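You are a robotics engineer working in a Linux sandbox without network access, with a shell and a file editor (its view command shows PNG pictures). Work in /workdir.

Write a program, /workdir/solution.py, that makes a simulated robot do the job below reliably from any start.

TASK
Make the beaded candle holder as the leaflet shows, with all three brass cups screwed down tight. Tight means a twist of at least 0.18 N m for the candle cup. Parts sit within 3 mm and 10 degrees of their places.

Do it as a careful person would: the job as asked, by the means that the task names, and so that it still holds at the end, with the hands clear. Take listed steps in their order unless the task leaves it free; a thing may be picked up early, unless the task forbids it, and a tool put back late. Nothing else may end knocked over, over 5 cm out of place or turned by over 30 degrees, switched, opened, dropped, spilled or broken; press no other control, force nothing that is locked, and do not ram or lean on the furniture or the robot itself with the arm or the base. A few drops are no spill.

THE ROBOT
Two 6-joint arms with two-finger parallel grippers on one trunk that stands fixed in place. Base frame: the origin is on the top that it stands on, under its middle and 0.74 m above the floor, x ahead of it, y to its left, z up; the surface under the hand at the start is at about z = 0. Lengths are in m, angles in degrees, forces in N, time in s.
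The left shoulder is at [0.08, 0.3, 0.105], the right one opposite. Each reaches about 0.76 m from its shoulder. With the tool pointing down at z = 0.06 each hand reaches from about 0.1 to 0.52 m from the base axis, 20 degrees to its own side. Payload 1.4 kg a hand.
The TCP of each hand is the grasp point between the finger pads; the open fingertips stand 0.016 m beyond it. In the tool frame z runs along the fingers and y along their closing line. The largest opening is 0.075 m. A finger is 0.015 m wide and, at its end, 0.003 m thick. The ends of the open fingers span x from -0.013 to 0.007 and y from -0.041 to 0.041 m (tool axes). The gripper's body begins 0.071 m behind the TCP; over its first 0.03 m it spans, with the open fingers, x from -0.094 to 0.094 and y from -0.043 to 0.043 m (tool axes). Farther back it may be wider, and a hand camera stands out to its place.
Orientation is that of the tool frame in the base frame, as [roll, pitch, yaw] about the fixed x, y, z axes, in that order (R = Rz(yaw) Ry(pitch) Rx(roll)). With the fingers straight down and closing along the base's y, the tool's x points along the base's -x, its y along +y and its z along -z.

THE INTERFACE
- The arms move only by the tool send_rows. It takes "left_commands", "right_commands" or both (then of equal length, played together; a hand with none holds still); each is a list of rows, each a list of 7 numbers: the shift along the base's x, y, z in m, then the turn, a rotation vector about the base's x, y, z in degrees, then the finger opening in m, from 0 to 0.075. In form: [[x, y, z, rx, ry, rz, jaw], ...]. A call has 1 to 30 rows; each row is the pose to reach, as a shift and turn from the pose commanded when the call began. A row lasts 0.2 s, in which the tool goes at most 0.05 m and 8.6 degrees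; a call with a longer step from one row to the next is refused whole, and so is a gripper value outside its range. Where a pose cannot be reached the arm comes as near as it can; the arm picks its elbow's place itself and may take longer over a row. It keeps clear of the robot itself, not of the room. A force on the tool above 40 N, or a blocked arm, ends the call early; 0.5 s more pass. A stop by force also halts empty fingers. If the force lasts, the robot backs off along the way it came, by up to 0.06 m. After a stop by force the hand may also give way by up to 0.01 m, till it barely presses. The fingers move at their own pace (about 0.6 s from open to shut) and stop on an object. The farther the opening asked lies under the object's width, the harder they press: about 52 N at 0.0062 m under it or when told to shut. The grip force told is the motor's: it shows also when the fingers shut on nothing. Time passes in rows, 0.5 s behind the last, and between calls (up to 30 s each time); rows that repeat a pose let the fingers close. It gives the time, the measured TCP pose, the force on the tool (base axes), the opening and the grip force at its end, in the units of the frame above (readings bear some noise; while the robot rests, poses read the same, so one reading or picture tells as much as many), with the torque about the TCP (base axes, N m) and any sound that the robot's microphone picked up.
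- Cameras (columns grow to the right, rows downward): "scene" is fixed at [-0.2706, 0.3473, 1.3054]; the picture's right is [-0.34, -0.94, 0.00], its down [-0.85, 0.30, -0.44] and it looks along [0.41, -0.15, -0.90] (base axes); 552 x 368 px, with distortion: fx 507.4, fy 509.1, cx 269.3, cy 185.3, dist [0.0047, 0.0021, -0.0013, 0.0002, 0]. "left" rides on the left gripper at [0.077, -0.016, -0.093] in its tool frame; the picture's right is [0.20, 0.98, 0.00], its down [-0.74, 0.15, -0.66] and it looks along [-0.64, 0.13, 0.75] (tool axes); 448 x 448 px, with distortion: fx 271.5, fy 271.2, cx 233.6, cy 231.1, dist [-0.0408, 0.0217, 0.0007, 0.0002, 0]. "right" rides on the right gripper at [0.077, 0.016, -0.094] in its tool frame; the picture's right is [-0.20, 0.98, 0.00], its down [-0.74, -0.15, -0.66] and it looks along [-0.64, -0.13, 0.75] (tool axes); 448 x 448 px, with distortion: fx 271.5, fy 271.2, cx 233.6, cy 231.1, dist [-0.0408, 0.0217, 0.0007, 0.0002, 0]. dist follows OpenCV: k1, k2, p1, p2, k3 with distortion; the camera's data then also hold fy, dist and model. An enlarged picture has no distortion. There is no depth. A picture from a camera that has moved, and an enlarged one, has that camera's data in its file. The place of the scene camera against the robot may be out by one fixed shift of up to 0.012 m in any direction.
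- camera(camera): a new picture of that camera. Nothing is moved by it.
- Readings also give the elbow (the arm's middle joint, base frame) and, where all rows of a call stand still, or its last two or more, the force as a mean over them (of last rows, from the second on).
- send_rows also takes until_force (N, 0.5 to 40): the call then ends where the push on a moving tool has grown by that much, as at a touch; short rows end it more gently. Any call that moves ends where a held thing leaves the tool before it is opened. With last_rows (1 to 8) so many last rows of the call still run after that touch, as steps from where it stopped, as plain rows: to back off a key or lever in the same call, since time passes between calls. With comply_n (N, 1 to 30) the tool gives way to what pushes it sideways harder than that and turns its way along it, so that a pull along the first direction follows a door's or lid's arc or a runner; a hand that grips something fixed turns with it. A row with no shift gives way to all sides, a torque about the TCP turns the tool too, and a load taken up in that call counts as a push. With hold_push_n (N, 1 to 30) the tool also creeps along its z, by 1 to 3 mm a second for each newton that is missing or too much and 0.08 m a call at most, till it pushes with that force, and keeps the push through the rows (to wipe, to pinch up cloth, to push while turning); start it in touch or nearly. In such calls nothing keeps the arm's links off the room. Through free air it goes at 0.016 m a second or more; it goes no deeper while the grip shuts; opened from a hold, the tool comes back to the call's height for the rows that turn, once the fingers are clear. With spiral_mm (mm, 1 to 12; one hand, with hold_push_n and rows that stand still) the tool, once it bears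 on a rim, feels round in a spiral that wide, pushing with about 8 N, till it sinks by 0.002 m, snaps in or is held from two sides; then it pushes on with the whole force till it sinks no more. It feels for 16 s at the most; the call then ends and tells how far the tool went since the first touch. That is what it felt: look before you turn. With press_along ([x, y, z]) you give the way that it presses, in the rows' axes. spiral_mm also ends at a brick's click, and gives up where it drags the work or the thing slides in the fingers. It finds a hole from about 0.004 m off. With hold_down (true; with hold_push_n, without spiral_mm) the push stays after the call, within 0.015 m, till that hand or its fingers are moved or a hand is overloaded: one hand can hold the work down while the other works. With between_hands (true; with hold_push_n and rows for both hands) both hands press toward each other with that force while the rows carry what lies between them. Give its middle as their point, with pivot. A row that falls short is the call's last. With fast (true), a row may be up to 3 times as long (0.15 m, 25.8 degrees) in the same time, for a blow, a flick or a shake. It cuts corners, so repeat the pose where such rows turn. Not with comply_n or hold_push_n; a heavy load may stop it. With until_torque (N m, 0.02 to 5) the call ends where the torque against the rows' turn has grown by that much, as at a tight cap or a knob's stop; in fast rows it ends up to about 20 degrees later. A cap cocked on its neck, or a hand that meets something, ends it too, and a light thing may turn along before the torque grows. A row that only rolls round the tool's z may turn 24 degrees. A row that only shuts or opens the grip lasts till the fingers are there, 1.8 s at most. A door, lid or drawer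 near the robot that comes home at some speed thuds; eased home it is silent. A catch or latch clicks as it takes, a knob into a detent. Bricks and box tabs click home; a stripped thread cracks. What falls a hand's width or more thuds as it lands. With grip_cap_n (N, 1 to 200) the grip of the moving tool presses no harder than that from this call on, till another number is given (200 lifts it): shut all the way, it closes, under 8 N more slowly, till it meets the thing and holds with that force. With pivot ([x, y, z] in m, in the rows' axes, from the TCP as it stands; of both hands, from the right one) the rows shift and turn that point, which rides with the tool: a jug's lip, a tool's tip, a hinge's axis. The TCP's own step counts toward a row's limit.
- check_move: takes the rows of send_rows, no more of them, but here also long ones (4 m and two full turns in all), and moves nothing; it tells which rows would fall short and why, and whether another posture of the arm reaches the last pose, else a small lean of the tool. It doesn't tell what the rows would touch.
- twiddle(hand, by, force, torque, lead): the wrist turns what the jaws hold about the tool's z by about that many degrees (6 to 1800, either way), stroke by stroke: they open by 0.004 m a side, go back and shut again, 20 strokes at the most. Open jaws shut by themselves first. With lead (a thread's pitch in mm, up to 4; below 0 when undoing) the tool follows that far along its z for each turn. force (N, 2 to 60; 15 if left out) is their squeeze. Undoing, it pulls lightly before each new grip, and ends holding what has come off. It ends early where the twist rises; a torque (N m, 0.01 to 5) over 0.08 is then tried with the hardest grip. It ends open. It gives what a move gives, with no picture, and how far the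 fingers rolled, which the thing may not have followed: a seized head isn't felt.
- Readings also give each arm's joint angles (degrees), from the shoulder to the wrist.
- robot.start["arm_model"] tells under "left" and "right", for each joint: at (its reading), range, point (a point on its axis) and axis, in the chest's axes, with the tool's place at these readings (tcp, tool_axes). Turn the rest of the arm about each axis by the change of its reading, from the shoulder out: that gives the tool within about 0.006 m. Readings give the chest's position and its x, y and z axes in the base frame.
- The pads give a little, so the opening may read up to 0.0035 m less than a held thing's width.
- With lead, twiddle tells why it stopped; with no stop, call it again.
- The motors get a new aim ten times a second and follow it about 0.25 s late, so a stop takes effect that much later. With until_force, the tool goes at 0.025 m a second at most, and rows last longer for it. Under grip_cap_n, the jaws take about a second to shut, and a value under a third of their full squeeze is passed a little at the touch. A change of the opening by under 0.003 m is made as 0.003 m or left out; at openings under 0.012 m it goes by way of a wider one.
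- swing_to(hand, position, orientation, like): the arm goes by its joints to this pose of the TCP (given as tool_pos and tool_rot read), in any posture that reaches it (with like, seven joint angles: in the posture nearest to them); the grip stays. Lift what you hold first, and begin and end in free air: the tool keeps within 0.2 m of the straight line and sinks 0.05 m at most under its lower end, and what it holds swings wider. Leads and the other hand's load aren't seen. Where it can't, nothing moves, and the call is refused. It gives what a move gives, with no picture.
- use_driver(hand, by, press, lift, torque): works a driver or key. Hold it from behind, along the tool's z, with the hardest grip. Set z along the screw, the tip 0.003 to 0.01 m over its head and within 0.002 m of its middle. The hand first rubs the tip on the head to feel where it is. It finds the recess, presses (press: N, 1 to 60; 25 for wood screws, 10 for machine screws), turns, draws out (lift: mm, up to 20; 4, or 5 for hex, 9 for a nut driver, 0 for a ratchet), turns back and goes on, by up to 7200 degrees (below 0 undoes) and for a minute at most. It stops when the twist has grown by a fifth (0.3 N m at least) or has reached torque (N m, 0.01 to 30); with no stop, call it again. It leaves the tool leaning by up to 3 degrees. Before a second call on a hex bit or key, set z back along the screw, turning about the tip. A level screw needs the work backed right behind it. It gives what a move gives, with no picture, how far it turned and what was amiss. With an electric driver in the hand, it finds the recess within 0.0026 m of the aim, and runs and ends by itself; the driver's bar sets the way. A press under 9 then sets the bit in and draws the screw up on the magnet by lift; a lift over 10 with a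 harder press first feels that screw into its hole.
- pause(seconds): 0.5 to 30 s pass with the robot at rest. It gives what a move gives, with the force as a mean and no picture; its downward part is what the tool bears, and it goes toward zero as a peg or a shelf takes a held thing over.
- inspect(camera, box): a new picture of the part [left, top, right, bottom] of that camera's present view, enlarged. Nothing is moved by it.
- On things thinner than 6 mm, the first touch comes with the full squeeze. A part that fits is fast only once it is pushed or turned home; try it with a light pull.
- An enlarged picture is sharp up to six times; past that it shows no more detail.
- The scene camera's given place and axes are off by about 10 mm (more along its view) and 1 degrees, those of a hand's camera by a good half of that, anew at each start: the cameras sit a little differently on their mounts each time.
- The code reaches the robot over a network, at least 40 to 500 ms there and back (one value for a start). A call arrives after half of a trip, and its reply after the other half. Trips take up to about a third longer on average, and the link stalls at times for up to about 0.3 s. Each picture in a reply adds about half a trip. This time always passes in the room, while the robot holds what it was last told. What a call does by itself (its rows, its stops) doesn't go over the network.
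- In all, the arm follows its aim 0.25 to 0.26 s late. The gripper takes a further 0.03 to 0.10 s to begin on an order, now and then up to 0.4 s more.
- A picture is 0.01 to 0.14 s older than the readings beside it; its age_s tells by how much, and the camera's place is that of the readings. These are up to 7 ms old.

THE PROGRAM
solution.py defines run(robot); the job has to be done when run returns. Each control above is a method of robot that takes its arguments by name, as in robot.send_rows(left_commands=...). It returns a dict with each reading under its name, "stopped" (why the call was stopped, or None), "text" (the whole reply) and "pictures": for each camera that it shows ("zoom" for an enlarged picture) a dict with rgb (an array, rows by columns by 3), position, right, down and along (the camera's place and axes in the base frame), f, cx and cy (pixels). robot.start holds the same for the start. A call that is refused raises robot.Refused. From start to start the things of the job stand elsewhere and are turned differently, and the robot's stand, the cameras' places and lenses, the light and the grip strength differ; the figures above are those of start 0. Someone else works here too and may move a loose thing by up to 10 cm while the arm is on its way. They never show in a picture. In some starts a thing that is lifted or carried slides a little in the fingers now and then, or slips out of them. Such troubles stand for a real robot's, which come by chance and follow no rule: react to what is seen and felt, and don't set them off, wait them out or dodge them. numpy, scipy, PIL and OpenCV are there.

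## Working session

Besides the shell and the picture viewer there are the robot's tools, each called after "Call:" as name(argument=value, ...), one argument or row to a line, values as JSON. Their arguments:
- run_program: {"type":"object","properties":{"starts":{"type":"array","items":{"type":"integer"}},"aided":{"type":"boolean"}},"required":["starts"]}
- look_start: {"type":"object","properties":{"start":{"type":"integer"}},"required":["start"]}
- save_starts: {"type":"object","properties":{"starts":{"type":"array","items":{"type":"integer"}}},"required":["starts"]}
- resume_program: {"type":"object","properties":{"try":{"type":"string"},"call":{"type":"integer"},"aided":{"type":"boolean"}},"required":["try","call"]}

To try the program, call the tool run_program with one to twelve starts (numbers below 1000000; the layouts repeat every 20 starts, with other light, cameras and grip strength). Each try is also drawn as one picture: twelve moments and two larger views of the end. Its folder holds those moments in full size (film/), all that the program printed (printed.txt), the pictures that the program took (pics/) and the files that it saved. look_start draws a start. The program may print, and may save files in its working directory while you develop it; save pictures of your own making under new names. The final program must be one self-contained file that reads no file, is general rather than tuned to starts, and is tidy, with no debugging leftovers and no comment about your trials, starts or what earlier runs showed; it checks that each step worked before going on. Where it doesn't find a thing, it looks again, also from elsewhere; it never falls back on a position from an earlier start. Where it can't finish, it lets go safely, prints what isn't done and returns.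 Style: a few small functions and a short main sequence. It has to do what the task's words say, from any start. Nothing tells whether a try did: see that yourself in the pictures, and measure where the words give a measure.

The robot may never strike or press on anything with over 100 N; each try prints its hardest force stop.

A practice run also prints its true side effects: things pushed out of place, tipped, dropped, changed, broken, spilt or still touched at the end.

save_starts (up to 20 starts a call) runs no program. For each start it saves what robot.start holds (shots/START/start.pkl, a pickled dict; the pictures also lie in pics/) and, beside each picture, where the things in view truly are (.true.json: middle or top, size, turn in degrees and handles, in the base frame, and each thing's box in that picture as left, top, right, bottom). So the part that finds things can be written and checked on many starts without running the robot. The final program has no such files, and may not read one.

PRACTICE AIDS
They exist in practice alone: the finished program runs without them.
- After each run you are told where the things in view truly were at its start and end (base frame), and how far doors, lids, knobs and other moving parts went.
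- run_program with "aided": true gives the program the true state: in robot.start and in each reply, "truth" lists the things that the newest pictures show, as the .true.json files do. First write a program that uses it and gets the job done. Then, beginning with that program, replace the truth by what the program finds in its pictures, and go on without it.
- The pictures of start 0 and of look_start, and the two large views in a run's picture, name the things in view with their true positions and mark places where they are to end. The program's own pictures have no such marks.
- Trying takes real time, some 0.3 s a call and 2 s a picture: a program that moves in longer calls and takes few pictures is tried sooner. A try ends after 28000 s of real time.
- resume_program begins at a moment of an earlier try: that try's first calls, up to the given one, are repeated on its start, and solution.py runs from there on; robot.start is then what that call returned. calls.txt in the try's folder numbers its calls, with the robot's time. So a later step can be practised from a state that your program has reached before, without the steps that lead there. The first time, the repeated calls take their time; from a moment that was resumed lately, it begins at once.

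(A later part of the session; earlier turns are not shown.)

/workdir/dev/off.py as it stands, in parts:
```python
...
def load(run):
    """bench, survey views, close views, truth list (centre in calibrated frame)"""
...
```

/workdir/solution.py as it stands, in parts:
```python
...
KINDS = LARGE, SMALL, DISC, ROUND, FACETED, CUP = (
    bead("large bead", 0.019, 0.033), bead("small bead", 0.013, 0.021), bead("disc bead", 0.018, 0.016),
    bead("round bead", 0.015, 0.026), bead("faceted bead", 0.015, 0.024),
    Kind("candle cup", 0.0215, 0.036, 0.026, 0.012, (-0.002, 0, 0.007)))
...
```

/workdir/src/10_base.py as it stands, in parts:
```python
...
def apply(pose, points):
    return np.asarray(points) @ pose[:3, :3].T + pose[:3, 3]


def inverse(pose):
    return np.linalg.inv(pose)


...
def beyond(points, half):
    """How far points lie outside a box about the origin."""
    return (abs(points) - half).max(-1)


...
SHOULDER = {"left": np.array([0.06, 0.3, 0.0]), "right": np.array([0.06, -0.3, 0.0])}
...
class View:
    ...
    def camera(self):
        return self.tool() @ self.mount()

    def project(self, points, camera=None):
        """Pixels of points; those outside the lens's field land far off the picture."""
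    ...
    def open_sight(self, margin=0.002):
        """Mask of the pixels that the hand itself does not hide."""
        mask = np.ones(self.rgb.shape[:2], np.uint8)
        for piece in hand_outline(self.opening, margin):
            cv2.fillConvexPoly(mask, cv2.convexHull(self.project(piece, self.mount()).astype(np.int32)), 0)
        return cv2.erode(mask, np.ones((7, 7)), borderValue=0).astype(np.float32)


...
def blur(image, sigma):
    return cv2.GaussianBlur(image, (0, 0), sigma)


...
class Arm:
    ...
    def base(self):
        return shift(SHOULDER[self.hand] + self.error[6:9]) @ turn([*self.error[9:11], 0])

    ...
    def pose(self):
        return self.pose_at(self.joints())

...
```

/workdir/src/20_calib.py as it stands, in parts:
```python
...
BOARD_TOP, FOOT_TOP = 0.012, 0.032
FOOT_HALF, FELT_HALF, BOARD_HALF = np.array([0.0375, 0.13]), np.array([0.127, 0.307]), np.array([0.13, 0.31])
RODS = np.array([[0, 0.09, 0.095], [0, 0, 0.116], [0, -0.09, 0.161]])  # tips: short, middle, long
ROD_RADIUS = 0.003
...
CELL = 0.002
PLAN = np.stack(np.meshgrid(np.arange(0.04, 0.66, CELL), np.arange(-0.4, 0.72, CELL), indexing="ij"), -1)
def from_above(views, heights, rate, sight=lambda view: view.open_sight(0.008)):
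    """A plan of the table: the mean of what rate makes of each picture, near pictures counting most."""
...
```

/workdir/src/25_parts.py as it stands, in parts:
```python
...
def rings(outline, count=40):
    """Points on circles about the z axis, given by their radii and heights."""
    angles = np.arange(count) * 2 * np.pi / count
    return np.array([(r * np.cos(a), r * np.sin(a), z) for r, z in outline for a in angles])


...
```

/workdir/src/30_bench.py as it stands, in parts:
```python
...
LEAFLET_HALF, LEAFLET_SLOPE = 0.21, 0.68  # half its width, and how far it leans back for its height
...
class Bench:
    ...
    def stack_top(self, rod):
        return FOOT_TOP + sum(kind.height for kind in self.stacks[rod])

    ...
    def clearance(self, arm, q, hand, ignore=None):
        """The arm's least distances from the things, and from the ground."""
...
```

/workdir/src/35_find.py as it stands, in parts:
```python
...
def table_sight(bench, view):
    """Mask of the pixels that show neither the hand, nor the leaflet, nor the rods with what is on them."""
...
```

```bash
cd /workdir && cat src/30_bench.py src/35_find.py src/40_survey.py src/50_plan.py
```

```text
# ---------------------------------------------------------------- the table, and keeping clear of what is on it

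SIDE = {"left": 1, "right": -1}
TRAVEL_HEIGHT = 0.24
LEAFLET_HALF, LEAFLET_SLOPE = 0.21, 0.68  # half its width, and how far it leans back for its height


def hand_spheres(opening):
    """Rows of x, y, z and radius that cover the hand and its camera, in the tool frame."""
    rows = [(x, y, -0.075, 0.014) for x in np.linspace(-0.086, -0.002, 6) for y in np.linspace(-0.05, 0.05, 7)]
    rows += [(0.09 - 0.105 * s, y, -0.106 - 0.019 * s, 0.019 - 0.008 * s) for s in np.linspace(0, 1, 7)
             for y in (-0.018, 0.018)]
    for z in (0.016, 0.01, 0.003, -0.005, -0.016, -0.03, -0.039, -0.048):
        least, thick = (np.interp(-z, -np.array(FINGER)[:, 0], np.array(FINGER)[:, n]) for n in (1, 2))
        rows += [(x, side * (opening / 2 + y), z, 0) for side in (-1, 1) for y in (0, thick)
                 for x in np.linspace(least, FINGER_EDGE, 2 + int((FINGER_EDGE - least) / 0.012))]
    return np.array(rows)


def arm_spheres(arm, q, hand):
    """Centres and radii of the hand's spheres and of some round the wrist and forearm, at a posture."""
    tool, true = arm.pose_at(q), q + arm.error[:6]
    upper = arm.base() @ turn(Z * true[0]) @ shift(LINKS[0][0]) @ turn(Y * true[1]) @ shift(LINKS[1][0])
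    bend = apply(upper @ turn(Y * (true[2] - 90)), LINKS[2][0])
    wrist = apply(tool, [-WRIST_TO_TCP, Z * 0.05 - WRIST_TO_TCP])
    links = np.vstack([np.linspace(upper[:3, 3], bend, 6), wrist])
    return np.vstack([apply(tool, hand[:, :3]), links]), np.append(hand[:, 3], [0.042] * len(links))


class Bench:
    """Both arms, and what is known of the things on the table."""

    def __init__(self, robot):
        self.arms = [Arm(robot, hand) for hand in SHOULDER]
        self.foot = self.board = self.leaflet = None
        self.loose, self.stacks = [], [[], [], []]

    def ground(self, points):
        """Height of the foot, the board or the table under points."""
        foot, board = (np.asarray(points)[..., :2] @ pose[:2, :2] - pose[:2, 3] @ pose[:2, :2]
                       for pose in (self.foot, self.board))
        return np.where(beyond(foot, FOOT_HALF) < 0, FOOT_TOP, BOARD_TOP * (beyond(board, BOARD_HALF) < 0))

    def stack_top(self, rod):
        return FOOT_TOP + sum(kind.height for kind in self.stacks[rod])

    def posts(self, ignore):
        """Upright cylinders round what stands on the table: x, y, radius and height."""
        rows = [(0, 0, 0.05, 2)] + [(*arm.base()[:2, 3], 0.055, 0.14) for arm in self.arms]
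        rows += [(*part.pose[:2, 3], part.kind.bulk, part.pose[2, 3] + part.kind.bulk)
                 for part in self.loose if part is not ignore]
        for rod, tip in enumerate(apply(self.foot, RODS)):
            rows.append((*tip[:2], ROD_RADIUS, tip[2]))
            if rod is not ignore and self.stacks[rod]:
                rows.append((*tip[:2], CUP.radius, self.stack_top(rod)))
        return np.array(rows)

    def distance(self, points, ignore=None):
        """How far points are at least from what stands on the table, but for one part or rod."""
        posts = self.posts(ignore)
        aside = np.linalg.norm(points[:, None, :2] - posts[:, :2], axis=2) - posts[:, 2]
        to_posts = np.maximum(aside, points[:, 2:] - posts[:, 3]).min(1)
        to_foot = beyond(apply(inverse(self.foot), points), [*FOOT_HALF, FOOT_TOP])
        to_plates = beyond(abs(points) - SHOULDER["left"], [0.04, 0.1, 0.02])
        x, y, z = apply(inverse(self.leaflet), points).T
        to_leaflet = np.max([0.8 * (LEAFLET_SLOPE * z - x) - 0.005, abs(y) - LEAFLET_HALF - 0.005, z - 0.27], axis=0)
        x, y, z = (points - self.board[:3, 3]).T
        to_care_kit = np.max([0.8 * (LEAFLET_SLOPE * z - x), y + 0.485, z - 0.27], axis=0)
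        return np.min([to_posts, to_foot, to_plates, to_leaflet, to_care_kit], axis=0)

    def clearance(self, arm, q, hand, ignore=None):
        """The arm's least distances from the things, and from the ground."""
        centres, radii = arm_spheres(arm, q, hand)
        to_other_arm = SIDE[arm.hand] * centres[:, 1] + 0.24
        to_things = np.minimum(self.distance(centres, ignore), to_other_arm)
        to_ground = np.minimum(centres[:, 2], beyond(apply(inverse(self.board), centres), [*BOARD_HALF, BOARD_TOP]))
        return (to_things - radii).min(), (to_ground - radii).min()


def raised(arm, q, reach=0.44):
    """A posture high over the one given, no farther out than reach."""
    out = arm.pose_at(q)[:2, 3] - arm.base()[:2, 3]
    for lean in range(14, 50, 3):
        high = arm.joints_for(arm.polar(q[0], np.clip(np.linalg.norm(out), 0.2, reach), TRAVEL_HEIGHT, lean))
        if joint_room(high) > 1:
            break
    return np.array([q[0], *high[1:4], q[4] / 2, q[5]])


def travel(bench, arm, goal):
    """Takes the hand to a pose in free air by the simplest way that keeps well clear of everything."""
    start, end = arm.joints(), arm.joints_for(goal)
    hand = np.vstack([hand_spheres(arm.opening()), [0, 0, 0.012, 0.022]])

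    def room(q):
        return min(bench.clearance(arm, q, hand))

    up, down = raised(arm, start), raised(arm, end)
    near, far = raised(arm, start, 0.2), raised(arm, end, 0.2)
    needed, ways = min(0.03, room(start), room(end)) - 0.003, []
    for vias in ([], [up], [down], [up, down], [near, far], [up, near, far, down]):
        stops = [start, *vias, end]
        postures = [q for a, b in zip(stops, stops[1:]) for q in arm.arc(a, b)]
        ways.append((min(needed, *map(room, postures)), -len(vias), postures))
        if ways[-1][0] >= needed:
            break
    least, _, postures = max(ways, key=lambda way: way[:2])
    if least < min(needed, 0.005):
        raise Trouble("there is no free way")
    if arm.play(postures + postures[-1:] * 2):
        raise Trouble("the arm was stopped on its way")


# ---------------------------------------------------------------- finding things

GROUND_COLOURS = np.array([[(-0.045, -0.06, 0), (0.07, 0.07, 0.25)], [(-0.2, 0.01, -0.05), (0.1, 0.07, 0.3)]])


def colour_code(view):
    """For each pixel, logarithms of red to green, of green to blue and of its brightness to the table's."""
    red, green, blue = np.moveaxis(np.log(blur(view.rgb, 0.8) + 8), -1, 0)
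    light, pixels = (red + green + blue) / 3, view.project(np.insert(PLAN[30:200:8, 80:480:8], 2, 0, axis=-1))
    table = sample(light, pixels)[sample(view.open_sight(), pixels) > 0.99]
    return np.dstack([red - green, green - blue, light - np.median(table if len(table) else light)])


def likeness(view):
    """For each pixel, how likely it shows each kind of part."""
    colours, code = np.array([kind.colour for kind in KINDS] + list(GROUND_COLOURS)), colour_code(view)
    odds = np.exp(-0.5 * (((code[:, :, None] - colours[:, 0]) / colours[:, 1]) ** 2).sum(-1))
    return np.float32(odds / (odds.sum(-1, keepdims=True) + 0.02))[..., :len(KINDS)]


def spot_leaflet(bench, views):
    """Where the leaflet's white lower edge stands behind the board."""
    def pattern(grid):
        x, y = grid[..., 0], abs(grid[..., 1]) - LEAFLET_HALF
        strip = (x > 0.002) & (x < 0.02)
        return strip & (y < 0), (x > -0.016) & (x < -0.002) & (y < 0), strip & (y > 0.004) & (y < 0.04)

    white = from_above(views, 0.004, lambda view: np.clip(colour_code(view)[..., 2] / 0.2 - 0.5, -1, 1))
    behind = apply(bench.board, X * 0.17)
    score, place = best_place(white, pattern, range(-6, 7, 2), behind, 0.12)
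    return level_pose(place if score > 0.3 else [*behind[:2], 0])


def table_sight(bench, view):
    """Mask of the pixels that show neither the hand, nor the leaflet, nor the rods with what is on them."""
    hidden = [apply(bench.leaflet, list(itertools.product([z * LEAFLET_SLOPE - 0.003], (-0.215, 0.215), [z])))
              for z in (0, 0.27)]
    hidden, mask = [np.vstack(hidden)], view.open_sight(0.004)
    for rod, tip in enumerate(apply(bench.foot, RODS)):
        hidden.append(tip + rings([(0.005, FOOT_TOP - tip[2]), (0.005, 0.002)], 8))
        if bench.stacks[rod]:
            hidden.append(tip + rings([(0.023, FOOT_TOP - tip[2]), (0.023, bench.stack_top(rod) - tip[2])], 8))
    for points in hidden:
        if (apply(inverse(view.camera()), points)[:, 2] > 0.01).all():
            cv2.fillConvexPoly(mask, cv2.convexHull(view.project(points).astype(np.int32)), 0)
    return mask


def spot_parts(bench, views):
    """Patches that have the colour and size of a part: their clearness, kind and place, the clearest first."""
    ground, found = bench.ground(PLAN), []
    plan = from_above(views, ground + 0.015, likeness, lambda view: table_sight(bench, view))
    for kind, layer in zip(KINDS, np.moveaxis(plan, -1, 0)):
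        layer = blur(layer.copy(), 0.45 * kind.radius / CELL) - blur(layer.copy(), 1.5 * kind.radius / CELL)
        peaks = (layer == cv2.dilate(layer, np.ones((17, 17)))) & (layer > 0.12)
        found += [(layer[i, j], kind, np.array([*PLAN[i, j], ground[i, j] + 0.015])) for i, j in np.argwhere(peaks)]
    found.sort(key=lambda entry: -entry[0])
    return [entry for n, entry in enumerate(found)
            if all(np.linalg.norm(entry[2] - other[2]) > 0.022 for other in found[:n])]


# ---------------------------------------------------------------- looking round

# Swing, reach, height and lean of the hand for pictures that cover the table; the last shows a plain stretch.
LOOKOUTS = {"left": [(swing, 0.2, 0.24, 20) for swing in (45, 10, -25, -55)]
            + [(swing, 0.15, 0.17, 0) for swing in (-70, -35, 0, 35, 70)],
            "right": [(swing, 0.2, 0.24, 20) for swing in (10, 40, 65)]
            + [(swing, 0.15, 0.17, 0) for swing in (70, 40, 10)]}
REST = {"left": (60, 0.2, 0.24, 20), "right": (0, 0.2, 0.24, 20)}


def sweep(arm, pose):
    """Moves between poses that are above everything on the table."""
    postures = arm.arc(arm.joints(), arm.joints_for(pose))
    if arm.play(postures + postures[-1:] * 2):
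        raise Trouble("the arm was stopped on its way")


def look_from(arm, poses):
    views = []
    for pose in poses:
        sweep(arm, pose)
        views.append(arm.look())
    return views


def rise(arm):
    """Lifts the hand straight off the table, then draws it in."""
    out = arm.pose()[:3, 3] - arm.base()[:3, 3]
    arm.glide(arm.polar(bearing(out), min(np.hypot(*out[:2]) - 0.01, 0.38), 0.2, 22))
    sweep(arm, arm.polar(bearing(out), *REST[arm.hand][1:]))


def poses_facing(arm, spot):
    """Varied poses from which the hand's camera sees a spot on the table."""
    out = spot - SHOULDER[arm.hand]
    for swing, back, height, twist in ((0, 0.09, 0.21, 0), (-32, 0.05, 0.22, 0), (32, 0.05, 0.22, 0),
                                       (15, 0.14, 0.19, -20), (-15, 0.14, 0.19, 20), (0, 0.03, 0.24, 15)):
        place = arm.polar(bearing(out) + swing, np.clip(np.hypot(*out[:2]) - back, 0.17, 0.36), height, 0)[:3, 3]
        heading = bearing(spot - place + unit(out) * 0.1) + twist
        poses = [shift(place) @ attitude(heading, lean) for lean in range(8, 45, 3)]
        yield from [pose for pose in poses if joint_room(arm.joints_for(pose)) > 3 and SIDE[arm.hand] * place[1] > -0.12][:1]


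def survey(bench):
    """Looks all over the table with both hands and calibrates them. Returns the pictures."""
    views, tips, foot = [], [], None
    for arm in bench.arms:
        rise(arm)
    for arm in bench.arms:
        views += look_from(arm, [arm.polar(*lookout) for lookout in LOOKOUTS[arm.hand]])
        tips += fingertip_marks(arm)
        foot = spot_foot(views) if foot is None else foot
        if foot is None:
            raise Trouble("the foot is not to be seen")
        views += look_from(arm, poses_facing(arm, np.array([*foot[:2], FOOT_TOP])))
        sweep(arm, arm.polar(*REST[arm.hand]))
    bench.foot, bench.board, count, misfit = calibrate(bench.arms, views, tips, foot)
    print("calibrated", len(views), len(tips), count, misfit)
    return views


# ---------------------------------------------------------------- choosing grasps

HOVER = 0.05
JAW_ROOM = 0.014


def merit(bench, arm, poses, hand, ignore):
    """1 where the arm has ample room at all these poses, 0 or less where it has too little."""
    postures = [arm.joints_for(pose) for pose in poses]
    worst = min(1, (min(map(joint_room, postures)) - 1) / 8)
    for q in postures:
        if worst > 0:
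            to_things, to_ground = bench.clearance(arm, q, hand, ignore)
            worst = min(worst, (to_things - 0.002) / 0.012, to_ground / 0.0015)
    return worst


def twist_of(arm, pose):
    """How far the hand is turned from pointing away from the arm's base."""
    return angle_between(np.cross(pose[:3, 1], Z), (pose - arm.base())[:3, 3] * [1, 1, 0])


def grasps(bench, part, arm, lean):
    """The best grasp of a part with the fingers at a given lean to its axis: its merit and the tool's pose."""
    hand, best = hand_spheres(part.kind.grip_width + JAW_ROOM), (0, None)
    poses = [part.pose @ turn(Z * heading) @ part.kind.grip(lean) for heading in range(0, 360, 10)]
    for pose in sorted(poses, key=lambda pose: twist_of(arm, pose)):
        handicap = twist_of(arm, pose) / 400 + abs(pose[2, 1])
        if abs(pose[2, 1]) < 0.26 and 1 - handicap > best[0]:
            room = merit(bench, arm, [pose, shift(Z * 0.02) @ pose, shift(Z * HOVER) @ pose], hand, part)
            best = max(best, (room * (1 - handicap), pose), key=lambda entry: entry[0])
    return best
```

```bash
cd /workdir && cat dev/build.sh dev/wrap.py dev/x.py dev/e7.py dev/off.py dev/t15.py dev/t18.py dev/mont.py
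```

```text
#!/bin/bash
# build.sh [extra files]: src/*.py + extras -> solution.py
cd /workdir; cat src/*.py "$@" > solution.py; python -m pyflakes solution.py 2>/dev/null | head; python -m py_compile solution.py


# ======== development only
import pickle, os, time
np.set_printoptions(precision=4, suppress=True, linewidth=170)
class Counted:
    def __init__(s, robot, n=0): s.r, s.n, s.start, s.Refused, s.truth, s.last = robot, n, robot.start, robot.Refused, robot.start.get('truth'), robot.start
    def __getattr__(s, name):
        def call(**k):
            s.n += 1
            r = getattr(s.r, name)(**k)
            if r.get('truth'): s.truth = r['truth']
            s.last = r
            return r
        return call
def dump_views(views, name='views.pkl'):
    pickle.dump([dict(v.__dict__, arm=v.arm.hand, error=v.arm.error, rgb=v.rgb.astype('u1')) for v in views], open(name, 'wb'))
def save_state(bench, extra=None):
    R = bench.arms[0].robot
    d = dict(bench.__dict__, arms=[{k: v for k, v in a.__dict__.items() if k not in ('robot', 'reply')} for a in bench.arms])
    d['loose'] = [dict(p.__dict__, kind=p.kind.name) for p in bench.loose]
    d['stacks'] = [[k.name for k in s] for s in bench.stacks]
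    pickle.dump((d, extra), open(f'state_{R.n}.pkl', 'wb')); print('STATE', R.n)
def load_state(robot, run, n):
    d, extra = pickle.load(open(f'/workdir/runs/{run}/state_{n}.pkl', 'rb'))
    bench = Bench(Counted(robot, n))
    for a, e in zip(bench.arms, d.pop('arms')): a.__dict__.update(e)
    bench.__dict__.update(d)
    K = {k.name: k for k in KINDS}
    bench.stacks = [[K[k] for k in s] for s in d['stacks']]
    bench.loose = []
    for p in d['loose']:
        part = Part.__new__(Part); part.__dict__.update(p, kind=K[p['kind']]); bench.loose.append(part)
    return bench, extra

def tpos(b,t):
    f=b.tf;c=np.array(t['centre'])-[f[0],f[1],0]
    return apply(b.foot,c)
def begin(robot,run,n):
    b,T=load_state(robot,run,n)
    if not b.loose:
        b.tf=[t for t in T if t['name']=='slate foot'][0]['centre']
        K={k.name:k for k in KINDS}
        b.loose=[Part(K[t['name']],shift(tpos(b,t))) for t in T if t['name'] in K]
    return b,b.arms[0],b.arms[0].robot
def near(b,name,p):
    R=b.arms[0].robot
    L=[t for t in R.truth if t['name']==name]
    if not L: return None
    return min(L,key=lambda t:np.linalg.norm(tpos(b,t)-p))
def say(a,tag='',ref=None):
    p=a.pose()[:3,3] if ref is None else apply(a.pose(),ref)
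    r=a.reply;h=a.hand
    print(a.robot.n,tag,(p*1e3).round(1),'F',r[h+'_wrist_force'],'M',r[h+'_moment'],'o',r[h+'_opening'],'g',r[h+'_grasp_force'],r['stopped'] or '',r.get('sound') or '')
ZOOM=[150,140,310,300]
def pick(b,a,name,xy,lean,grip,force,dz=0):
    part=min((p for p in b.loose if p.kind.name==name),key=lambda p:np.linalg.norm(p.pose[:2,3]-xy))
    c=part.pose[:3,3]+Z*dz;head=bearing(c-a.base()[:3,3])
    G=[shift(c)@attitude(head+d,lean)@shift(-np.array(grip)) for d in (0,15,-15,30,-30,45,-45,60,-60,90,-90)]
    H=hand_spheres(2*part.kind.radius+.014)
    g=max(G,key=lambda g:min(.015,b.clearance(a,a.joints_for(g),H,part)[0]) if joint_room(a.joints_for(g))>2 else -1)
    a.set_jaw(2*part.kind.radius+.014)
    travel(b,a,shift(Z*.06)@g);a.settle(shift(Z*.03)@g);a.look()
    a.glide(g,.008);a.settle(g);say(a,'at',grip);print(c*1e3);a.look(ZOOM)
    a.set_jaw(0,force);say(a,'shut',grip);a.look(ZOOM)
    a.glide(shift(Z*.06)@g);say(a,'up',grip);a.look(ZOOM)
    t=near(b,name,apply(a.pose(),grip));print('in hand',apply(inverse(a.pose()),tpos(b,t))*1e3,t['tilt'])
    b.loose.remove(part);return part

def over(b,a,rod,grip,lean,z,d=(0,0),twist=0):
    tip=apply(b.foot,RODS[rod]);head=bearing(tip-a.base()[:3,3])
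    return shift([tip[0]+d[0],tip[1]+d[1],z])@attitude(head+twist,lean)@shift(-np.array(grip))
def thread(b,a,part,rod,grip,lean=25):
    z0=RODS[rod][2]+part.kind.height/2
    at=lambda z:over(b,a,rod,grip,lean,z)
    travel(b,a,at(z0+.03));a.glide(at(z0+.005));a.settle(at(z0+.005));say(a,'over',grip);tip=apply(b.foot,RODS[rod])
    a.look(ZOOM);t=near(b,part.kind.name,tip);print('off',(tpos(b,t)-tip)*1e3,t['tilt'])
    a.glide(at(max(b.stack_top(rod)+part.kind.height/2,RODS[rod][2]-.06)),.004,until_force=10);say(a,'down',grip)
    a.set_jaw(2*part.kind.radius+.012);a.glide(at(z0+.02));a.look();t=near(b,part.kind.name,tip);print('off',(tpos(b,t)-tip)*1e3,t['tilt'])
    b.stacks[rod].append(part.kind)
def zoom_at(a,point,half):
    v=a.look();u=v.project(point);d=np.linalg.norm(point-v.camera()[:3,3]);h=max(40,half/d*v.focal[0])
    u=np.clip(u,h,448-h)
    return [v,a.look([int(u[0]-h),int(u[1]-h),int(u[0]-h)+int(2*h),int(u[1]-h)+int(2*h)])]
def run(robot):
    R=Counted(robot);b=Bench(R);T={}
    look=Arm.look
    def keep():
        for t in R.truth or []: T[t['name'],tuple(t['centre'][:2])]=t
    def look2(s,box=None):
        v=look(s,box);v.truth=R.truth;keep();return v
    Arm.look=look2
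    V=survey(b);dump_views(V)
    K={k.name:k for k in KINDS};b.tf=[t for t in T.values() if t['name']=='slate foot'][0]['centre']
    L=[t for t in T.values() if t['name'] in K]
    b.loose=[Part(K[t['name']],shift(tpos(b,t))) for t in L]
    save_state(b,list(T.values()));print(len(L))
    seen=set();C=[]
    for i in sorted(range(len(L)),key=lambda i:-(3<L[i]['tilt']<177)):
        t,p=L[i],b.loose[i];tilted=3<t['tilt']<177
        if not tilted and t['name'] in seen: continue
        if not tilted: seen.add(t['name'])
        for lean in (25,0)+(-15,)*tilted:
            (m,g),a=max(((grasps(b,p,a,lean),a) for a in b.arms),key=lambda e:e[0][0])
            if g is None: print('none',t['name'],lean,t['centre']);continue
            if lean<=0:
                g2=p.pose@turn(Z*(50 if lean==0 else -50))@inverse(p.pose)@g
                if merit(b,a,[shift(Z*HOVER)@g2],hand_spheres(.06),p)>.3: g=g2
            for o in b.arms:
                if o is not a and gap(o.pose(),o.polar(*REST[o.hand]))>.03: travel(b,o,o.polar(*REST[o.hand]))
            try: travel(b,a,shift(Z*HOVER)@g)
            except Trouble as e: print(e,t['name'],lean,t['centre'],a.reply['text'][-200:]);continue
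            if 'reach' in a.reply['text']: print(t['name'],lean,t['centre'],[l[:170] for l in a.reply['text'].split('\n') if 'reach' in l])
            for v in zoom_at(a,p.pose[:3,3],.04): v.index=i;C.append(v)
    dump_views(C,'close.pkl')
    R.inspect(camera='scene',box=[200,200,400,368])
"""offline helpers: exec src, rebuild views"""
import glob,pickle,sys,time,json
sys.path.insert(0,'/workdir/dev')
from mont import mont
for f in sorted(glob.glob('/workdir/src/*.py')): exec(compile(open(f).read(),f,'exec'))
np.set_printoptions(precision=4,suppress=True,linewidth=170)
def mkarm(h,err=None):
    a=Arm.__new__(Arm);a.hand=h;a.error=np.zeros(17) if err is None else err;return a
def mkview(d,arms):
    v=View.__new__(View);v.__dict__.update(d);v.arm=arms[d['arm']];v.rgb=d['rgb'].astype('f4');return v
def dots(im,U,c=(255,0,0),k=1):
    for u in np.reshape(U,(-1,2)):
        if abs(u).max()<5e3: cv2.circle(im,(int(round(u[0]*16)),int(round(u[1]*16))),k*16,c,-1,cv2.LINE_AA,4)
def truth(s):
    L={}
    for c in('scene','left','right'):
        for t in json.load(open(f'/workdir/shots/{s%20}/pics/000_{c}.true.json'))['things']: L[t['name'],tuple(t['centre'])]=t
    return list(L.values())
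def load(run):
    """bench, survey views, close views, truth list (centre in calibrated frame)"""
    f=sorted(glob.glob(f'/workdir/runs/{run}/state_*.pkl'),key=lambda f:int(f.split('_')[-1][:-4]))[0]
    d,T=pickle.load(open(f,'rb'));b=Bench.__new__(Bench);b.__dict__.update(d)
    arms={e['hand']:mkarm(e['hand'],e['error']) for e in d['arms']};b.arms=list(arms.values());b.loose=[]
    V=[mkview(x,arms) for x in pickle.load(open(f'/workdir/runs/{run}/views.pkl','rb'))]
    try: C=[mkview(x,arms) for x in pickle.load(open(f'/workdir/runs/{run}/close.pkl','rb'))]
    except FileNotFoundError: C=[]
    tf=[t for t in T if t['name']=='slate foot'][0]['centre']
    for t in T: t['p']=apply(b.foot,np.array(t['centre'])-[tf[0],tf[1],0])
    return b,V,C,T
def u8(v): return np.ascontiguousarray(v.rgb.astype('u1'))
from off import *
K={k.name:k for k in KINDS}
def draw(s,kind,pose,im=None,c=(255,0,0)):
    im=u8(s.view) if im is None else im
    P,n=s.edges(kind,pose);dots(im,s.pixels(pose,P),c);return im
def closeups(runs):
    for run in runs:
        b,V,C,T=load(run);L=[t for t in T if t['name'] in K]
        for v in C[1::2]:
            t=L[v.index]
            if any(np.allclose(x['centre'],t['centre'],atol=.002) for x in v.truth): yield run,v,t
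RUNS=[r[5:] for r in sorted(glob.glob('runs/018_*'))]
if __name__=='__main__':
    ims=[];seen={}
    for run,v,t in closeups(RUNS):
        if 3<t['tilt']<177: continue
        k=K[t['name']];s=Sight(v);t0=time.time()
        p=s.fit(k,inverse(v.tool())@shift(t['p']),np.array([.005,.005,.005,5,5]),(.003,.002,.001,.0006,.0006))
        w=v.tool()@p
        seen[k.name]=seen.get(k.name,0)+1
        if seen[k.name] in(1,2,5):
            print(run,k.name,((w[:3,3]-t['p'])*1e3).round(1),round(tilt_of(w),1),s.evidence(k,p),round(time.time()-t0,3))
            ims.append((k.name,draw(s,k,p)[70:378,70:378]))
    mont([i for _,i in sorted(ims,key=lambda e:e[0])],cols=6,size=300)
from t15 import *
for run in sys.argv[1:] or RUNS:
    b,V,C,T=load(run);b.stacks=[[],[],[]];t0=time.time();b.leaflet=spot_leaflet(b,V);t1=time.time()
    F=spot_parts(b,V);lf=[t for t in T if t['name']=='candle holder leaflet'][0]
    print(run,'leaflet',((b.leaflet[:2,3]-lf['p'][:2])*1e3).round(),round(bearing(b.leaflet[:,0]),1),lf['yaw']+90,round(t1-t0,1),round(time.time()-t1,1))
    L=[t for t in T if t['name'] in K];o=[];fa=[]
    for sc,k,p in F:
        t=min(L,key=lambda t:np.linalg.norm(t['p'][:2]-p[:2]));d=np.linalg.norm(t['p'][:2]-p[:2])
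        if d<.015 and t['name']==k.name: o.append(f'{k.name[0]}{sc:.2f}/{d*1e3:.0f}')
        else: fa.append(f'{k.name[0]}{sc:.2f}{p[:2].round(2)}')
    print('  ',len(o),*o,'\n   false',*fa)
import sys,glob
from PIL import Image,ImageDraw
def mont(fs,out='pics/t.png',cols=3,size=448):
    rows=(len(fs)+cols-1)//cols
    W=Image.new('RGB',(size*cols,size*rows))
    for i,f in enumerate(fs):
        im=Image.open(f).convert('RGB') if isinstance(f,str) else Image.fromarray(f)
        k=size/max(im.size); im=im.resize((int(im.size[0]*k),int(im.size[1]*k)),Image.LANCZOS)
        if isinstance(f,str): ImageDraw.Draw(im).text((2,2),f.split('/')[-1],fill=(255,255,0))
        W.paste(im,((i%cols)*size,(i//cols)*size))
    W.save('/workdir/'+out)
if __name__=='__main__':
    mont(sys.argv[3:],cols=int(sys.argv[1]),size=int(sys.argv[2]))
```

```bash
cd /workdir && ls runs runs/018_start0 runs/018_start0/pics | head -60; cat shots/0/pics/000_scene.true.json | head -80
```

```text
runs:
002_start1
003_start1
004_start3
005_start12
005_start4
006_start1
007_start1
008_start0
008_start13
008_start9
009_start0
009_start13
009_start9
010_start12
010_start6
011_start6
012_start6
013_start6
014_start6
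015_start6
016_start6
017_start6
018_start0
018_start11
018_start17
018_start2
018_start4
018_start7

runs/018_start0:
calls.txt
close.pkl
film
film.png
pics
printed.txt
solution.py
state_69.pkl
views.pkl

runs/018_start0/pics:
000_left.json
000_left.png
000_right.json
000_right.png
000_scene.json
000_scene.png
008_left.json
008_left.png
010_left.json
010_left.png
013_left.json
013_left.png
015_left.json
015_left.png
018_left.json
018_left.png
020_left.json
020_left.png
{"time_s": 0.0, "things": [{"name": "large bead", "centre": [0.399, -0.076, 0.029], "size": [0.038, 0.036, 0.033], "yaw": 160.0, "tilt": 0, "foot_top_z": [0.012, 0.045], "box": [320, 134, 333, 147]}, {"name": "small bead", "centre": [0.143, 0.377, 0.011], "size": [0.026, 0.024, 0.021], "yaw": 54.0, "tilt": 0, "foot_top_z": [0.0, 0.021], "box": [199, 269, 209, 279]}, {"name": "large bead", "centre": [0.237, 0.54, 0.017], "size": [0.038, 0.036, 0.033], "yaw": -95.0, "tilt": 0, "foot_top_z": [0.0, 0.033], "box": [127, 254, 142, 269]}, {"name": "disc bead", "centre": [0.381, 0.068, 0.02], "size": [0.036, 0.034, 0.016], "yaw": -86.0, "tilt": 0, "foot_top_z": [0.012, 0.028], "box": [277, 156, 289, 168]}, {"name": "round bead", "centre": [0.232, 0.053, 0.025], "size": [0.03, 0.029, 0.026], "yaw": -120.0, "tilt": 0, "foot_top_z": [0.012, 0.038], "box": [302, 199, 312, 209]}, {"name": "large bead", "centre": [0.114, -0.025, 0.017], "size": [0.038, 0.036, 0.033], "yaw": 179.0, "tilt": 0, "foot_top_z": [0.0, 0.033], "box": [343, 227, 357, 241]}, {"name": "round bead", "centre": [0.153, 0.03, 0.013], "size": [0.03, 0.029, 0.026], "yaw": -104.0, "tilt": 0, "foot_top_z": [0.0, 0.026], "box": [320, 223, 331, 233]}, {"name": "disc bead", "centre": [0.267, 0.385, 0.02], "size": [0.036, 0.034, 0.016], "yaw": 167.0, "tilt":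 0, "foot_top_z": [0.012, 0.028], "box": [181, 226, 194, 238]}, {"name": "faceted bead", "centre": [0.197, 0.408, 0.024], "size": [0.03, 0.029, 0.024], "yaw": 139.0, "tilt": 0, "foot_top_z": [0.012, 0.036], "box": [181, 252, 192, 264]}, {"name": "small bead", "centre": [0.199, -0.166, 0.011], "size": [0.026, 0.024, 0.021], "yaw": -147.0, "tilt": 0, "foot_top_z": [0.0, 0.021], "box": [379, 187, 388, 196]}, {"name": "candle cup", "centre": [0.157, 0.198, 0.019], "size": [0.043, 0.043, 0.036], "yaw": 54.0, "tilt": 46, "foot_top_z": [-0.015, 0.054], "box": [259, 238, 274, 253]}, {"name": "candle cup", "centre": [0.395, 0.36, 0.03], "size": [0.043, 0.043, 0.036], "yaw": -18.0, "tilt": 0, "foot_top_z": [0.012, 0.048], "box": [176, 180, 190, 195]}, {"name": "candle cup", "centre": [0.139, -0.104, 0.018], "size": [0.043, 0.043, 0.036], "yaw": -100.0, "tilt": 0, "foot_top_z": [0.0, 0.036], "box": [365, 209, 380, 224]}, {"name": "slate foot", "centre": [0.305, 0.185, 0.086], "size": [0.26, 0.075, 0.149], "yaw": -90.0, "tilt": 0, "foot_top_z": [0.012, 0.161], "box": [235, 162, 302, 216]}, {"name": "candle holder leaflet", "centre": [0.565, 0.222, 0.133], "size": [0.42, 0.193, 0.265], "yaw": -93.0, "tilt": 0, "foot_top_z": [0.0, 0.265], "box": [118, 39, 289, 174]}, {"name": "candle board", "centre": [0.305, 0.185, 0.006], "size": [0.62, 0.26, 0.012], "yaw": -90.0, "tilt": 0, "foot_top_z": [0.0, 0.012], "box": [134, 130, 373, 279]}]}
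```

View /workdir/start0/pics/000_scene.png

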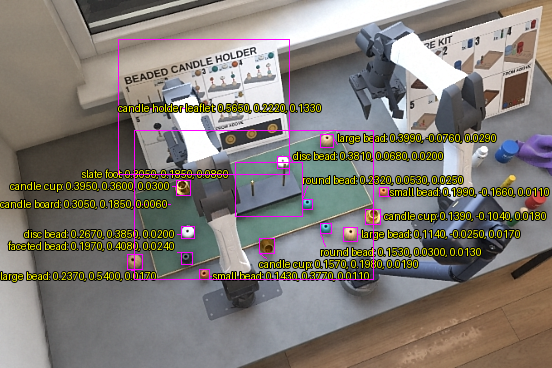

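```bash
cd /workdir && python - <<'E'
import json,glob,numpy as np
names={}
for s in range(20):
    L={}
    for c in('scene','left','right'):
        for t in json.load(open(f'shots/{s}/pics/000_{c}.true.json'))['things']: L[t['name'],tuple(t['centre'])]=t
    f=[t for t in L.values() if t['name']=='slate foot']
    if not f: print(s,'nofoot');continue
    f=f[0]['centre']
    for t in L.values(): names.setdefault('part' if 'bead' in t['name'] or 'cup' in t['name'] else t['name'],[]).append([t['centre'][0],t['centre'][1],t['centre'][0]-f[0],t['centre'][1]-f[1]])
for k,v in names.items(): print(k,len(v),np.min(v,0).round(3),np.max(v,0).round(3))
E
for r in 013 014; do echo == $r; head -30 runs/${r}_start6/printed.txt | cut -c1-170; done; echo; head -40 runs/017_start6/printed.txt | cut -c1-170
```

```text
part 250 [ 0.114 -0.288 -0.218 -0.423] [0.543 0.577 0.199 0.434]
slate foot 20 [0.305 0.035 0.    0.   ] [0.355 0.235 0.    0.   ]
candle holder leaflet 18 [ 0.561  0.02   0.248 -0.059] [0.626 0.251 0.272 0.066]
candle board 20 [0.305 0.035 0.    0.   ] [0.355 0.235 0.    0.   ]
care kit leaflet 5 [ 0.464 -0.565  0.109 -0.7  ] [ 0.464 -0.565  0.109 -0.7  ]
polish bottle 7 [ 0.195 -0.51  -0.11  -0.645] [ 0.245 -0.41  -0.11  -0.645]
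== 013
163 turned [294.6 326.8 127. ] F [0.4, -1.7, 0.1] M [0.03, 0.01, -0.01] o 0.0255 g 29.6  
164 down [294.9 326.8 120.7] F [-0.7, -0.2, -0.2] M [0.07, 0.02, 0.01] o 0.0255 g 29.6 stopped in row 12 (left hand): the force on the tool changed by as much as was aske
   cup [ 0.0008  1.     16.    ] 0 -39.0 {}
166 stroke [294.8 329.6 117.8] F [-2.4, -2.3, -3.8] M [0.24, -0.21, 0.07] o 0.0255 g 29.9  
167 open [295.1 328.5 118.1] F [-0.4, -0.8, -2.2] M [0.04, -0.01, 0.05] o 0.0345 g 0.0  
   cup [ 0.  0. 13.] 0 -159.0 {}
175 shut [295.3 326.5 117. ] F [0.6, -0.2, -0.6] M [0.04, 0.1, 0.02] o 0.026 g 28.0  
176 stroke [294.7 328.7 116.7] F [-2.1, -1.8, 0.2] M [0.07, -0.15, 0.01] o 0.026 g 27.3  
177 open [294.4 328.  117.3] F [-2.3, -0.8, -1.8] M [0.07, 0.01, 0.03] o 0.034 g 0.1  
   cup [ 0.  0. 12.] 0 83.0 {}
185 shut [295.2 326.8 116.4] F [0.4, -0.9, 0.1] M [0.09, 0.04, 0.05] o 0.0265 g 28.9  
186 stroke [294.6 328.7 116.3] F [-0.2, -0.2, -0.2] M [0.0, 0.16, 0.06] o 0.0262 g 28.8  
187 open [294.5 328.6 116.1] F [-0.5, -0.6, -1.3] M [0.03, -0.05, 0.03] o 0.0343 g 0.2  
   cup [ 0.  0. 12.] 0 -37.0 {}
193 shut [295.1 327.7 116.6] F [-0.3, -0.9, 1.2] M [0.01, -0.02, 0.06] o 0.0257 g 28.4  
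194 stroke [295.  328.3 116.1] F [-0.8, -0.8, 0.3] M [-0.04, 0.21, 0.03] o 0.0255 g 26.7  
195 open [295.  327.9 115.7] F [0.3, -0.8, 0.6] M [0.02, -0.03, 0.06] o 0.0335 g 0.0  
   cup [ 0.  0. 12.] 0 -157.0 {}
200 shut [295.  326.8 116.4] F [-0.6, -0.7, 0.2] M [-0.03, -0.09, -0.02] o 0.026 g 28.6  
201 stroke [294.9 328.5 116. ] F [-1.6, 0.0, -0.2] M [0.02, -0.08, 0.02] o 0.0257 g 27.7  
202 open [294.2 328.8 116.1] F [-0.8, -0.4, -0.8] M [0.07, -0.03, 0.02] o 0.0338 g 0.0  
   cup [ 0.  0. 11.] 0 86.0 {}
210 shut [295.5 327.5 116.2] F [-0.4, 0.4, 0.2] M [-0.02, -0.14, -0.05] o 0.0262 g 29.1  
STATE 210
== 014
211 stroke [295.2 328.  116. ] F [-0.8, -1.6, 0.2] M [0.13, 0.17, -0.02] o 0.0262 g 28.8  
   cup [-1.      0.0008 11.    ] 0 -34.0 [0.305, 0.235, 0.086] -90.0 heading 36.5
STATE 217
218 stroke [294.  329.2 115.6] F [-0.8, -1.5, -0.4] M [-0.05, 0.15, 0.05] o 0.0257 g 26.4  
   cup [-1.      0.0008 11.    ] 0 -157.0 [0.305, 0.235, 0.086] -90.0 heading 37.0
STATE 222
223 stroke [294.7 328.3 115. ] F [-1.9, -0.1, 1.0] M [-0.06, 0.1, 0.02] o 0.0255 g 28.3  
   cup [-1.      0.0008 11.    ] 0 89.0 [0.305, 0.235, 0.086] -90.0 heading 37.2
STATE 229
230 stroke [294.1 328.9 115.7] F [-1.2, -0.3, 0.7] M [0.01, 0.21, 0.02] o 0.0262 g 28.6  
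   cup [-1.      0.0008 10.    ] 0 -28.0 [0.305, 0.235, 0.086] -90.0 heading 37.5
STATE 236
237 stroke [294.8 328.1 116.4] F [-0.2, -0.4, 2.6] M [-0.15, 0.38, 0.08] o 0.0262 g 28.8  
   cup [-1.      0.0008 10.    ] 0 -147.0 [0.305, 0.235, 0.086] -90.0 heading 37.6
STATE 243
244 stroke [294.6 328.1 116.9] F [-4.2, -1.6, -0.1] M [0.08, -0.17, 0.04] o 0.0257 g 27.3  
   cup [-1.      0.0008 10.    ] 0 99.0 [0.305, 0.235, 0.086] -90.0 heading 36.9
STATE 250
251 stroke [294.3 329.2 116.8] F [-3.0, 0.3, 1.5] M [0.0, -0.02, -0.03] o 0.0255 g 28.3  
   cup [0. 0. 9.] 0 -18.0 [0.305, 0.235, 0.086] -90.0 heading 36.9
STATE 257
258 stroke [292.8 329.9 116.4] F [1.5, 1.5, 0.9] M [0.16, 0.06, -0.07] o 0.0253 g 28.3 stopped in row 18 (left hand): the torque grew by the amount asked; the commanded p
   cup [-1.      0.0008  9.    ] 0 -116.0 [0.305, 0.235, 0.086] -90.0 heading 46.2
STATE 259
time_s: 461.9
left_tool_pos: [0.2955, 0.3317, 0.1218]
left_tool_rot: [-177.7, 24.6, 144.0]
left_wrist_force: [1.5, 1.5, 0.9]
left_moment: [0.16, 0.06, -0.07]
left_opening: 0.0253

(1, 1) [ 4. -0. 21.] -> [ 7. -1. 14.] 15 hand [ 5.2 -0.6 13. ] [-0.3  0.1  0.8] stopped in row 10 (l [0.305, 0.235, 0.086] 0
(2, 1) [ 4. -0. 21.] -> [ 4. -0.  7.] 17 hand [1.8 0.3 6.4] [ 0.2 -0.7 -0.4]  [0.305, 0.235, 0.086] 0
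(3, 1) [ 4. -0. 21.] -> [ 4. -0.  7.] 17 hand [1.9 0.7 6.1] [ 0.6 -1.   3. ]  [0.305, 0.235, 0.086] 0
(-2, 4) [ 1.  4. 20.] -> [ 6.  4. 16.] 15 hand [ 3.6  4.7 14.5] [-0.1  1.9  1.2] stopped in row 9 (le [0.305, 0.235, 0.086] 0
(-2, 5) [ 0.  5. 20.] -> [ 4.  5. 16.] 15 hand [ 1.6  5.6 14.8] [ 1.1 -0.5  3.5]  [0.305, 0.235, 0.086] 0
(-5, 1) [-2.  1. 21.] -> [-3.  1. 18.] 17 hand [-5.6  1.1 16.8] [0.3 0.6 0.7] stopped in row 7 (le [0.305, 0.235, 0.086] 0
(-6, 1) [-4.  1. 22.] -> [-3.  1. 18.] 17 hand [-5.8  1.1 16.8] [ 0.7 -0.6 -0.5] stopped in row 7 (le [0.305, 0.235, 0.086] 0
(-8, 1) [-6.  0. 21.] -> [-7.  0. 17.] 17 hand [-9.1  1.1 16.3] [ 0.5  0.9 -0.1] stopped in row 8 (le [0.305, 0.235, 0.086] 0
```

```bash
cd /workdir && python - <<'E'
import re
p='src/35_find.py';s=open(p).read()
a=s.index('def table_sight');
s=s[:a]+'''def table_sight(bench, view):
    """Mask of the pixels that show neither the hand, nor the leaflet, nor the rods with what is on them."""
    sheet = [(z * LEAFLET_SLOPE - 0.003, y, z) for y in np.linspace(-0.215, 0.215, 12) for z in np.linspace(0, 0.27, 8)]
    hidden, mask = [apply(bench.leaflet, sheet)], view.open_sight(0.004)
    for rod, tip in enumerate(apply(bench.foot, RODS)):
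        hidden.append(tip + rings([(0.005, FOOT_TOP - tip[2]), (0.005, 0.002)], 8))
        if bench.stacks[rod]:
            hidden.append(tip + rings([(0.023, FOOT_TOP - tip[2]), (0.023, bench.stack_top(rod) - tip[2])], 8))
    for points in hidden:
        ahead = points[apply(inverse(view.camera()), points)[:, 2] > 0.02]
        if len(ahead):
            cv2.fillConvexPoly(mask, cv2.convexHull(view.project(ahead).astype(np.int32)), 0)
    return mask


def spot_parts(bench, views):
    """Patches that have the colour and size of a part: their clearness, kind and place, the clearest first."""
    ground, found = bench.ground(PLAN), []
    plan = from_above(views, ground + 0.015, likeness, lambda view: table_sight(bench, view))
    for kind, layer in zip(KINDS, np.moveaxis(plan, -1, 0)):
        layer = blur(layer.copy(), 0.45 * kind.radius / CELL) - blur(layer.copy(), 1.5 * kind.radius / CELL)
        peaks = (layer == cv2.dilate(layer, np.ones((17, 17)))) & (layer > 0.15)
        found += [(layer[i, j], kind, np.array([*PLAN[i, j], ground[i, j]])) for i, j in np.argwhere(peaks)]
    found = [entry for entry in sorted(found, key=lambda entry: -entry[0]) if bench.in_the_open(entry[2])]
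    return [entry for n, entry in enumerate(found)
            if all(np.linalg.norm(entry[2] - other[2]) > 0.022 for other in found[:n])]
'''
open(p,'w').write(s)
p='src/30_bench.py';s=open(p).read()
a=s.index('    def posts(');b=s.index('    def clearance(')
s=s[:a]+'''    def posts(self, ignore):
        """Upright cylinders round what stands on the table: x, y, radius and height."""
        rows = [(0, 0, 0.05, 2)] + [(*arm.base()[:2, 3], 0.055, 0.14) for arm in self.arms]
        rows += [(*part.pose[:2, 3], part.kind.bulk, part.pose[2, 3] + part.kind.bulk)
                 for part in self.loose if part is not ignore and ignore is not self.loose]
        for rod, tip in enumerate(apply(self.foot, RODS)):
            rows.append((*tip[:2], ROD_RADIUS, tip[2]))
            if rod is not ignore and self.stacks[rod]:
                rows.append((*tip[:2], CUP.radius, self.stack_top(rod)))
        return np.array(rows)

    def distance(self, points, ignore=None):
        """How far points are at least from what stands on the table, but for a part, all parts or a stack."""
        posts = self.posts(ignore)
        aside = np.linalg.norm(points[:, None, :2] - posts[:, :2], axis=2) - posts[:, 2]
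        to_posts = np.maximum(aside, points[:, 2:] - posts[:, 3]).min(1)
        to_foot = beyond(apply(inverse(self.foot), points), [*FOOT_HALF, FOOT_TOP])
        to_plates = beyond(abs(points) - SHOULDER["left"], [0.04, 0.1, 0.02])
        x, y, z = apply(inverse(self.leaflet), points).T
        to_leaflet = np.max([0.8 * (LEAFLET_SLOPE * z - x) - 0.005, abs(y) - LEAFLET_HALF - 0.005, z - 0.27], axis=0)
        x, y, z = (points - self.board[:3, 3]).T
        to_care_kit = np.max([0.8 * (LEAFLET_SLOPE * z - x), y + 0.485, z - 0.27], axis=0)
        return np.min([to_posts, to_foot, to_plates, to_leaflet, to_care_kit], axis=0)

    def in_the_open(self, place):
        """Whether a loose part could lie at a place on the ground."""
        return self.distance(place[None] + Z * 0.008, self.loose)[0] > 0.006 and place[1] > self.board[1, 3] - 0.48

'''+s[b:]
open(p,'w').write(s)
E
cd dev && python t18.py 2>&1 | cut -c1-260
```

```text
(no output)
```

```bash
cd /workdir && python dev/t18.py 2>&1 | cut -c1-260
```

```text
018_start0 leaflet [-93.  12.] -4.0 -3.0 0.6 2.3
   13 r0.63/0 c0.60/2 r0.57/1 c0.57/3 c0.56/4 d0.55/3 s0.53/2 s0.51/5 d0.50/3 f0.48/5 l0.46/1 l0.44/6 l0.41/3 
   false f0.19[ 0.12 -0.13] f0.18[0.17 0.17] f0.18[0.17 0.01] f0.18[0.04 0.63] l0.17[0.54 0.47] l0.17[0.57 0.47] f0.17[ 0.1  -0.05] l0.16[ 0.66 -0.08] f0.15[0.13 0.19] f0.15[ 0.17 -0.09]
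018_start11 leaflet [-94.   5.] 0.0 -1.0 0.6 2.3
   13 c0.60/1 r0.58/2 c0.57/4 r0.56/1 s0.55/3 d0.54/4 s0.51/4 c0.49/4 l0.47/1 l0.46/4 f0.45/7 l0.45/9 d0.44/4 
   false f0.23[ 0.22 -0.18] f0.22[0.3  0.46] f0.18[ 0.5  -0.19] f0.17[ 0.66 -0.08] f0.17[ 0.34 -0.18] f0.15[ 0.2  -0.16] r0.15[ 0.23 -0.13]
018_start17 leaflet [-92.   4.] 0.0 0.0 0.6 2.1
   13 r0.66/2 c0.58/2 c0.57/2 r0.57/2 c0.53/3 s0.53/5 s0.51/4 d0.51/5 f0.49/6 l0.46/6 l0.44/1 l0.43/2 d0.38/2 
   false f0.23[ 0.22 -0.21] f0.18[0.04 0.58] f0.16[ 0.15 -0.1 ] f0.15[0.21 0.09]
018_start2 leaflet [-92.   9.] -2.0 -3.0 0.5 2.1
   13 r0.63/1 r0.60/2 c0.58/3 c0.56/2 c0.55/4 s0.54/2 s0.53/6 f0.48/6 d0.48/1 l0.47/5 l0.44/9 l0.33/5 d0.33/2 
   false f0.23[0.21 0.26] f0.22[ 0.21 -0.12] f0.21[ 0.2  -0.17] f0.20[ 0.21 -0.08] f0.19[0.04 0.6 ] f0.19[0.21 0.13] c0.17[0.42 0.38] f0.16[0.21 0.04]
018_start4 leaflet [-93.  -5.] 4.0 4.0 0.6 2.0
   13 r0.64/1 r0.63/1 c0.57/2 c0.57/3 c0.56/4 s0.55/5 d0.52/3 f0.51/6 d0.50/1 s0.50/4 l0.46/9 l0.45/4 l0.42/4 
   false f0.26[ 0.33 -0.23] f0.24[ 0.66 -0.14] f0.23[0.3  0.53] f0.20[0.54 0.31] f0.19[0.04 0.57] f0.18[0.59 0.33] f0.18[ 0.22 -0.16] f0.18[0.63 0.34] f0.16[0.04 0.54]
018_start7 leaflet [-94.   6.] -2.0 -3.0 0.5 2.3
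   13 r0.59/2 r0.59/0 c0.58/2 c0.58/5 c0.58/3 s0.51/2 d0.49/2 l0.48/2 s0.47/4 l0.46/4 l0.45/1 f0.44/7 d0.43/2 
   false f0.24[0.6  0.32] f0.24[ 0.36 -0.19] f0.22[ 0.17 -0.  ] f0.20[0.19 0.51] f0.19[ 0.15 -0.21] f0.19[ 0.17 -0.16] f0.17[0.17 0.13] f0.16[ 0.62 -0.15]
```

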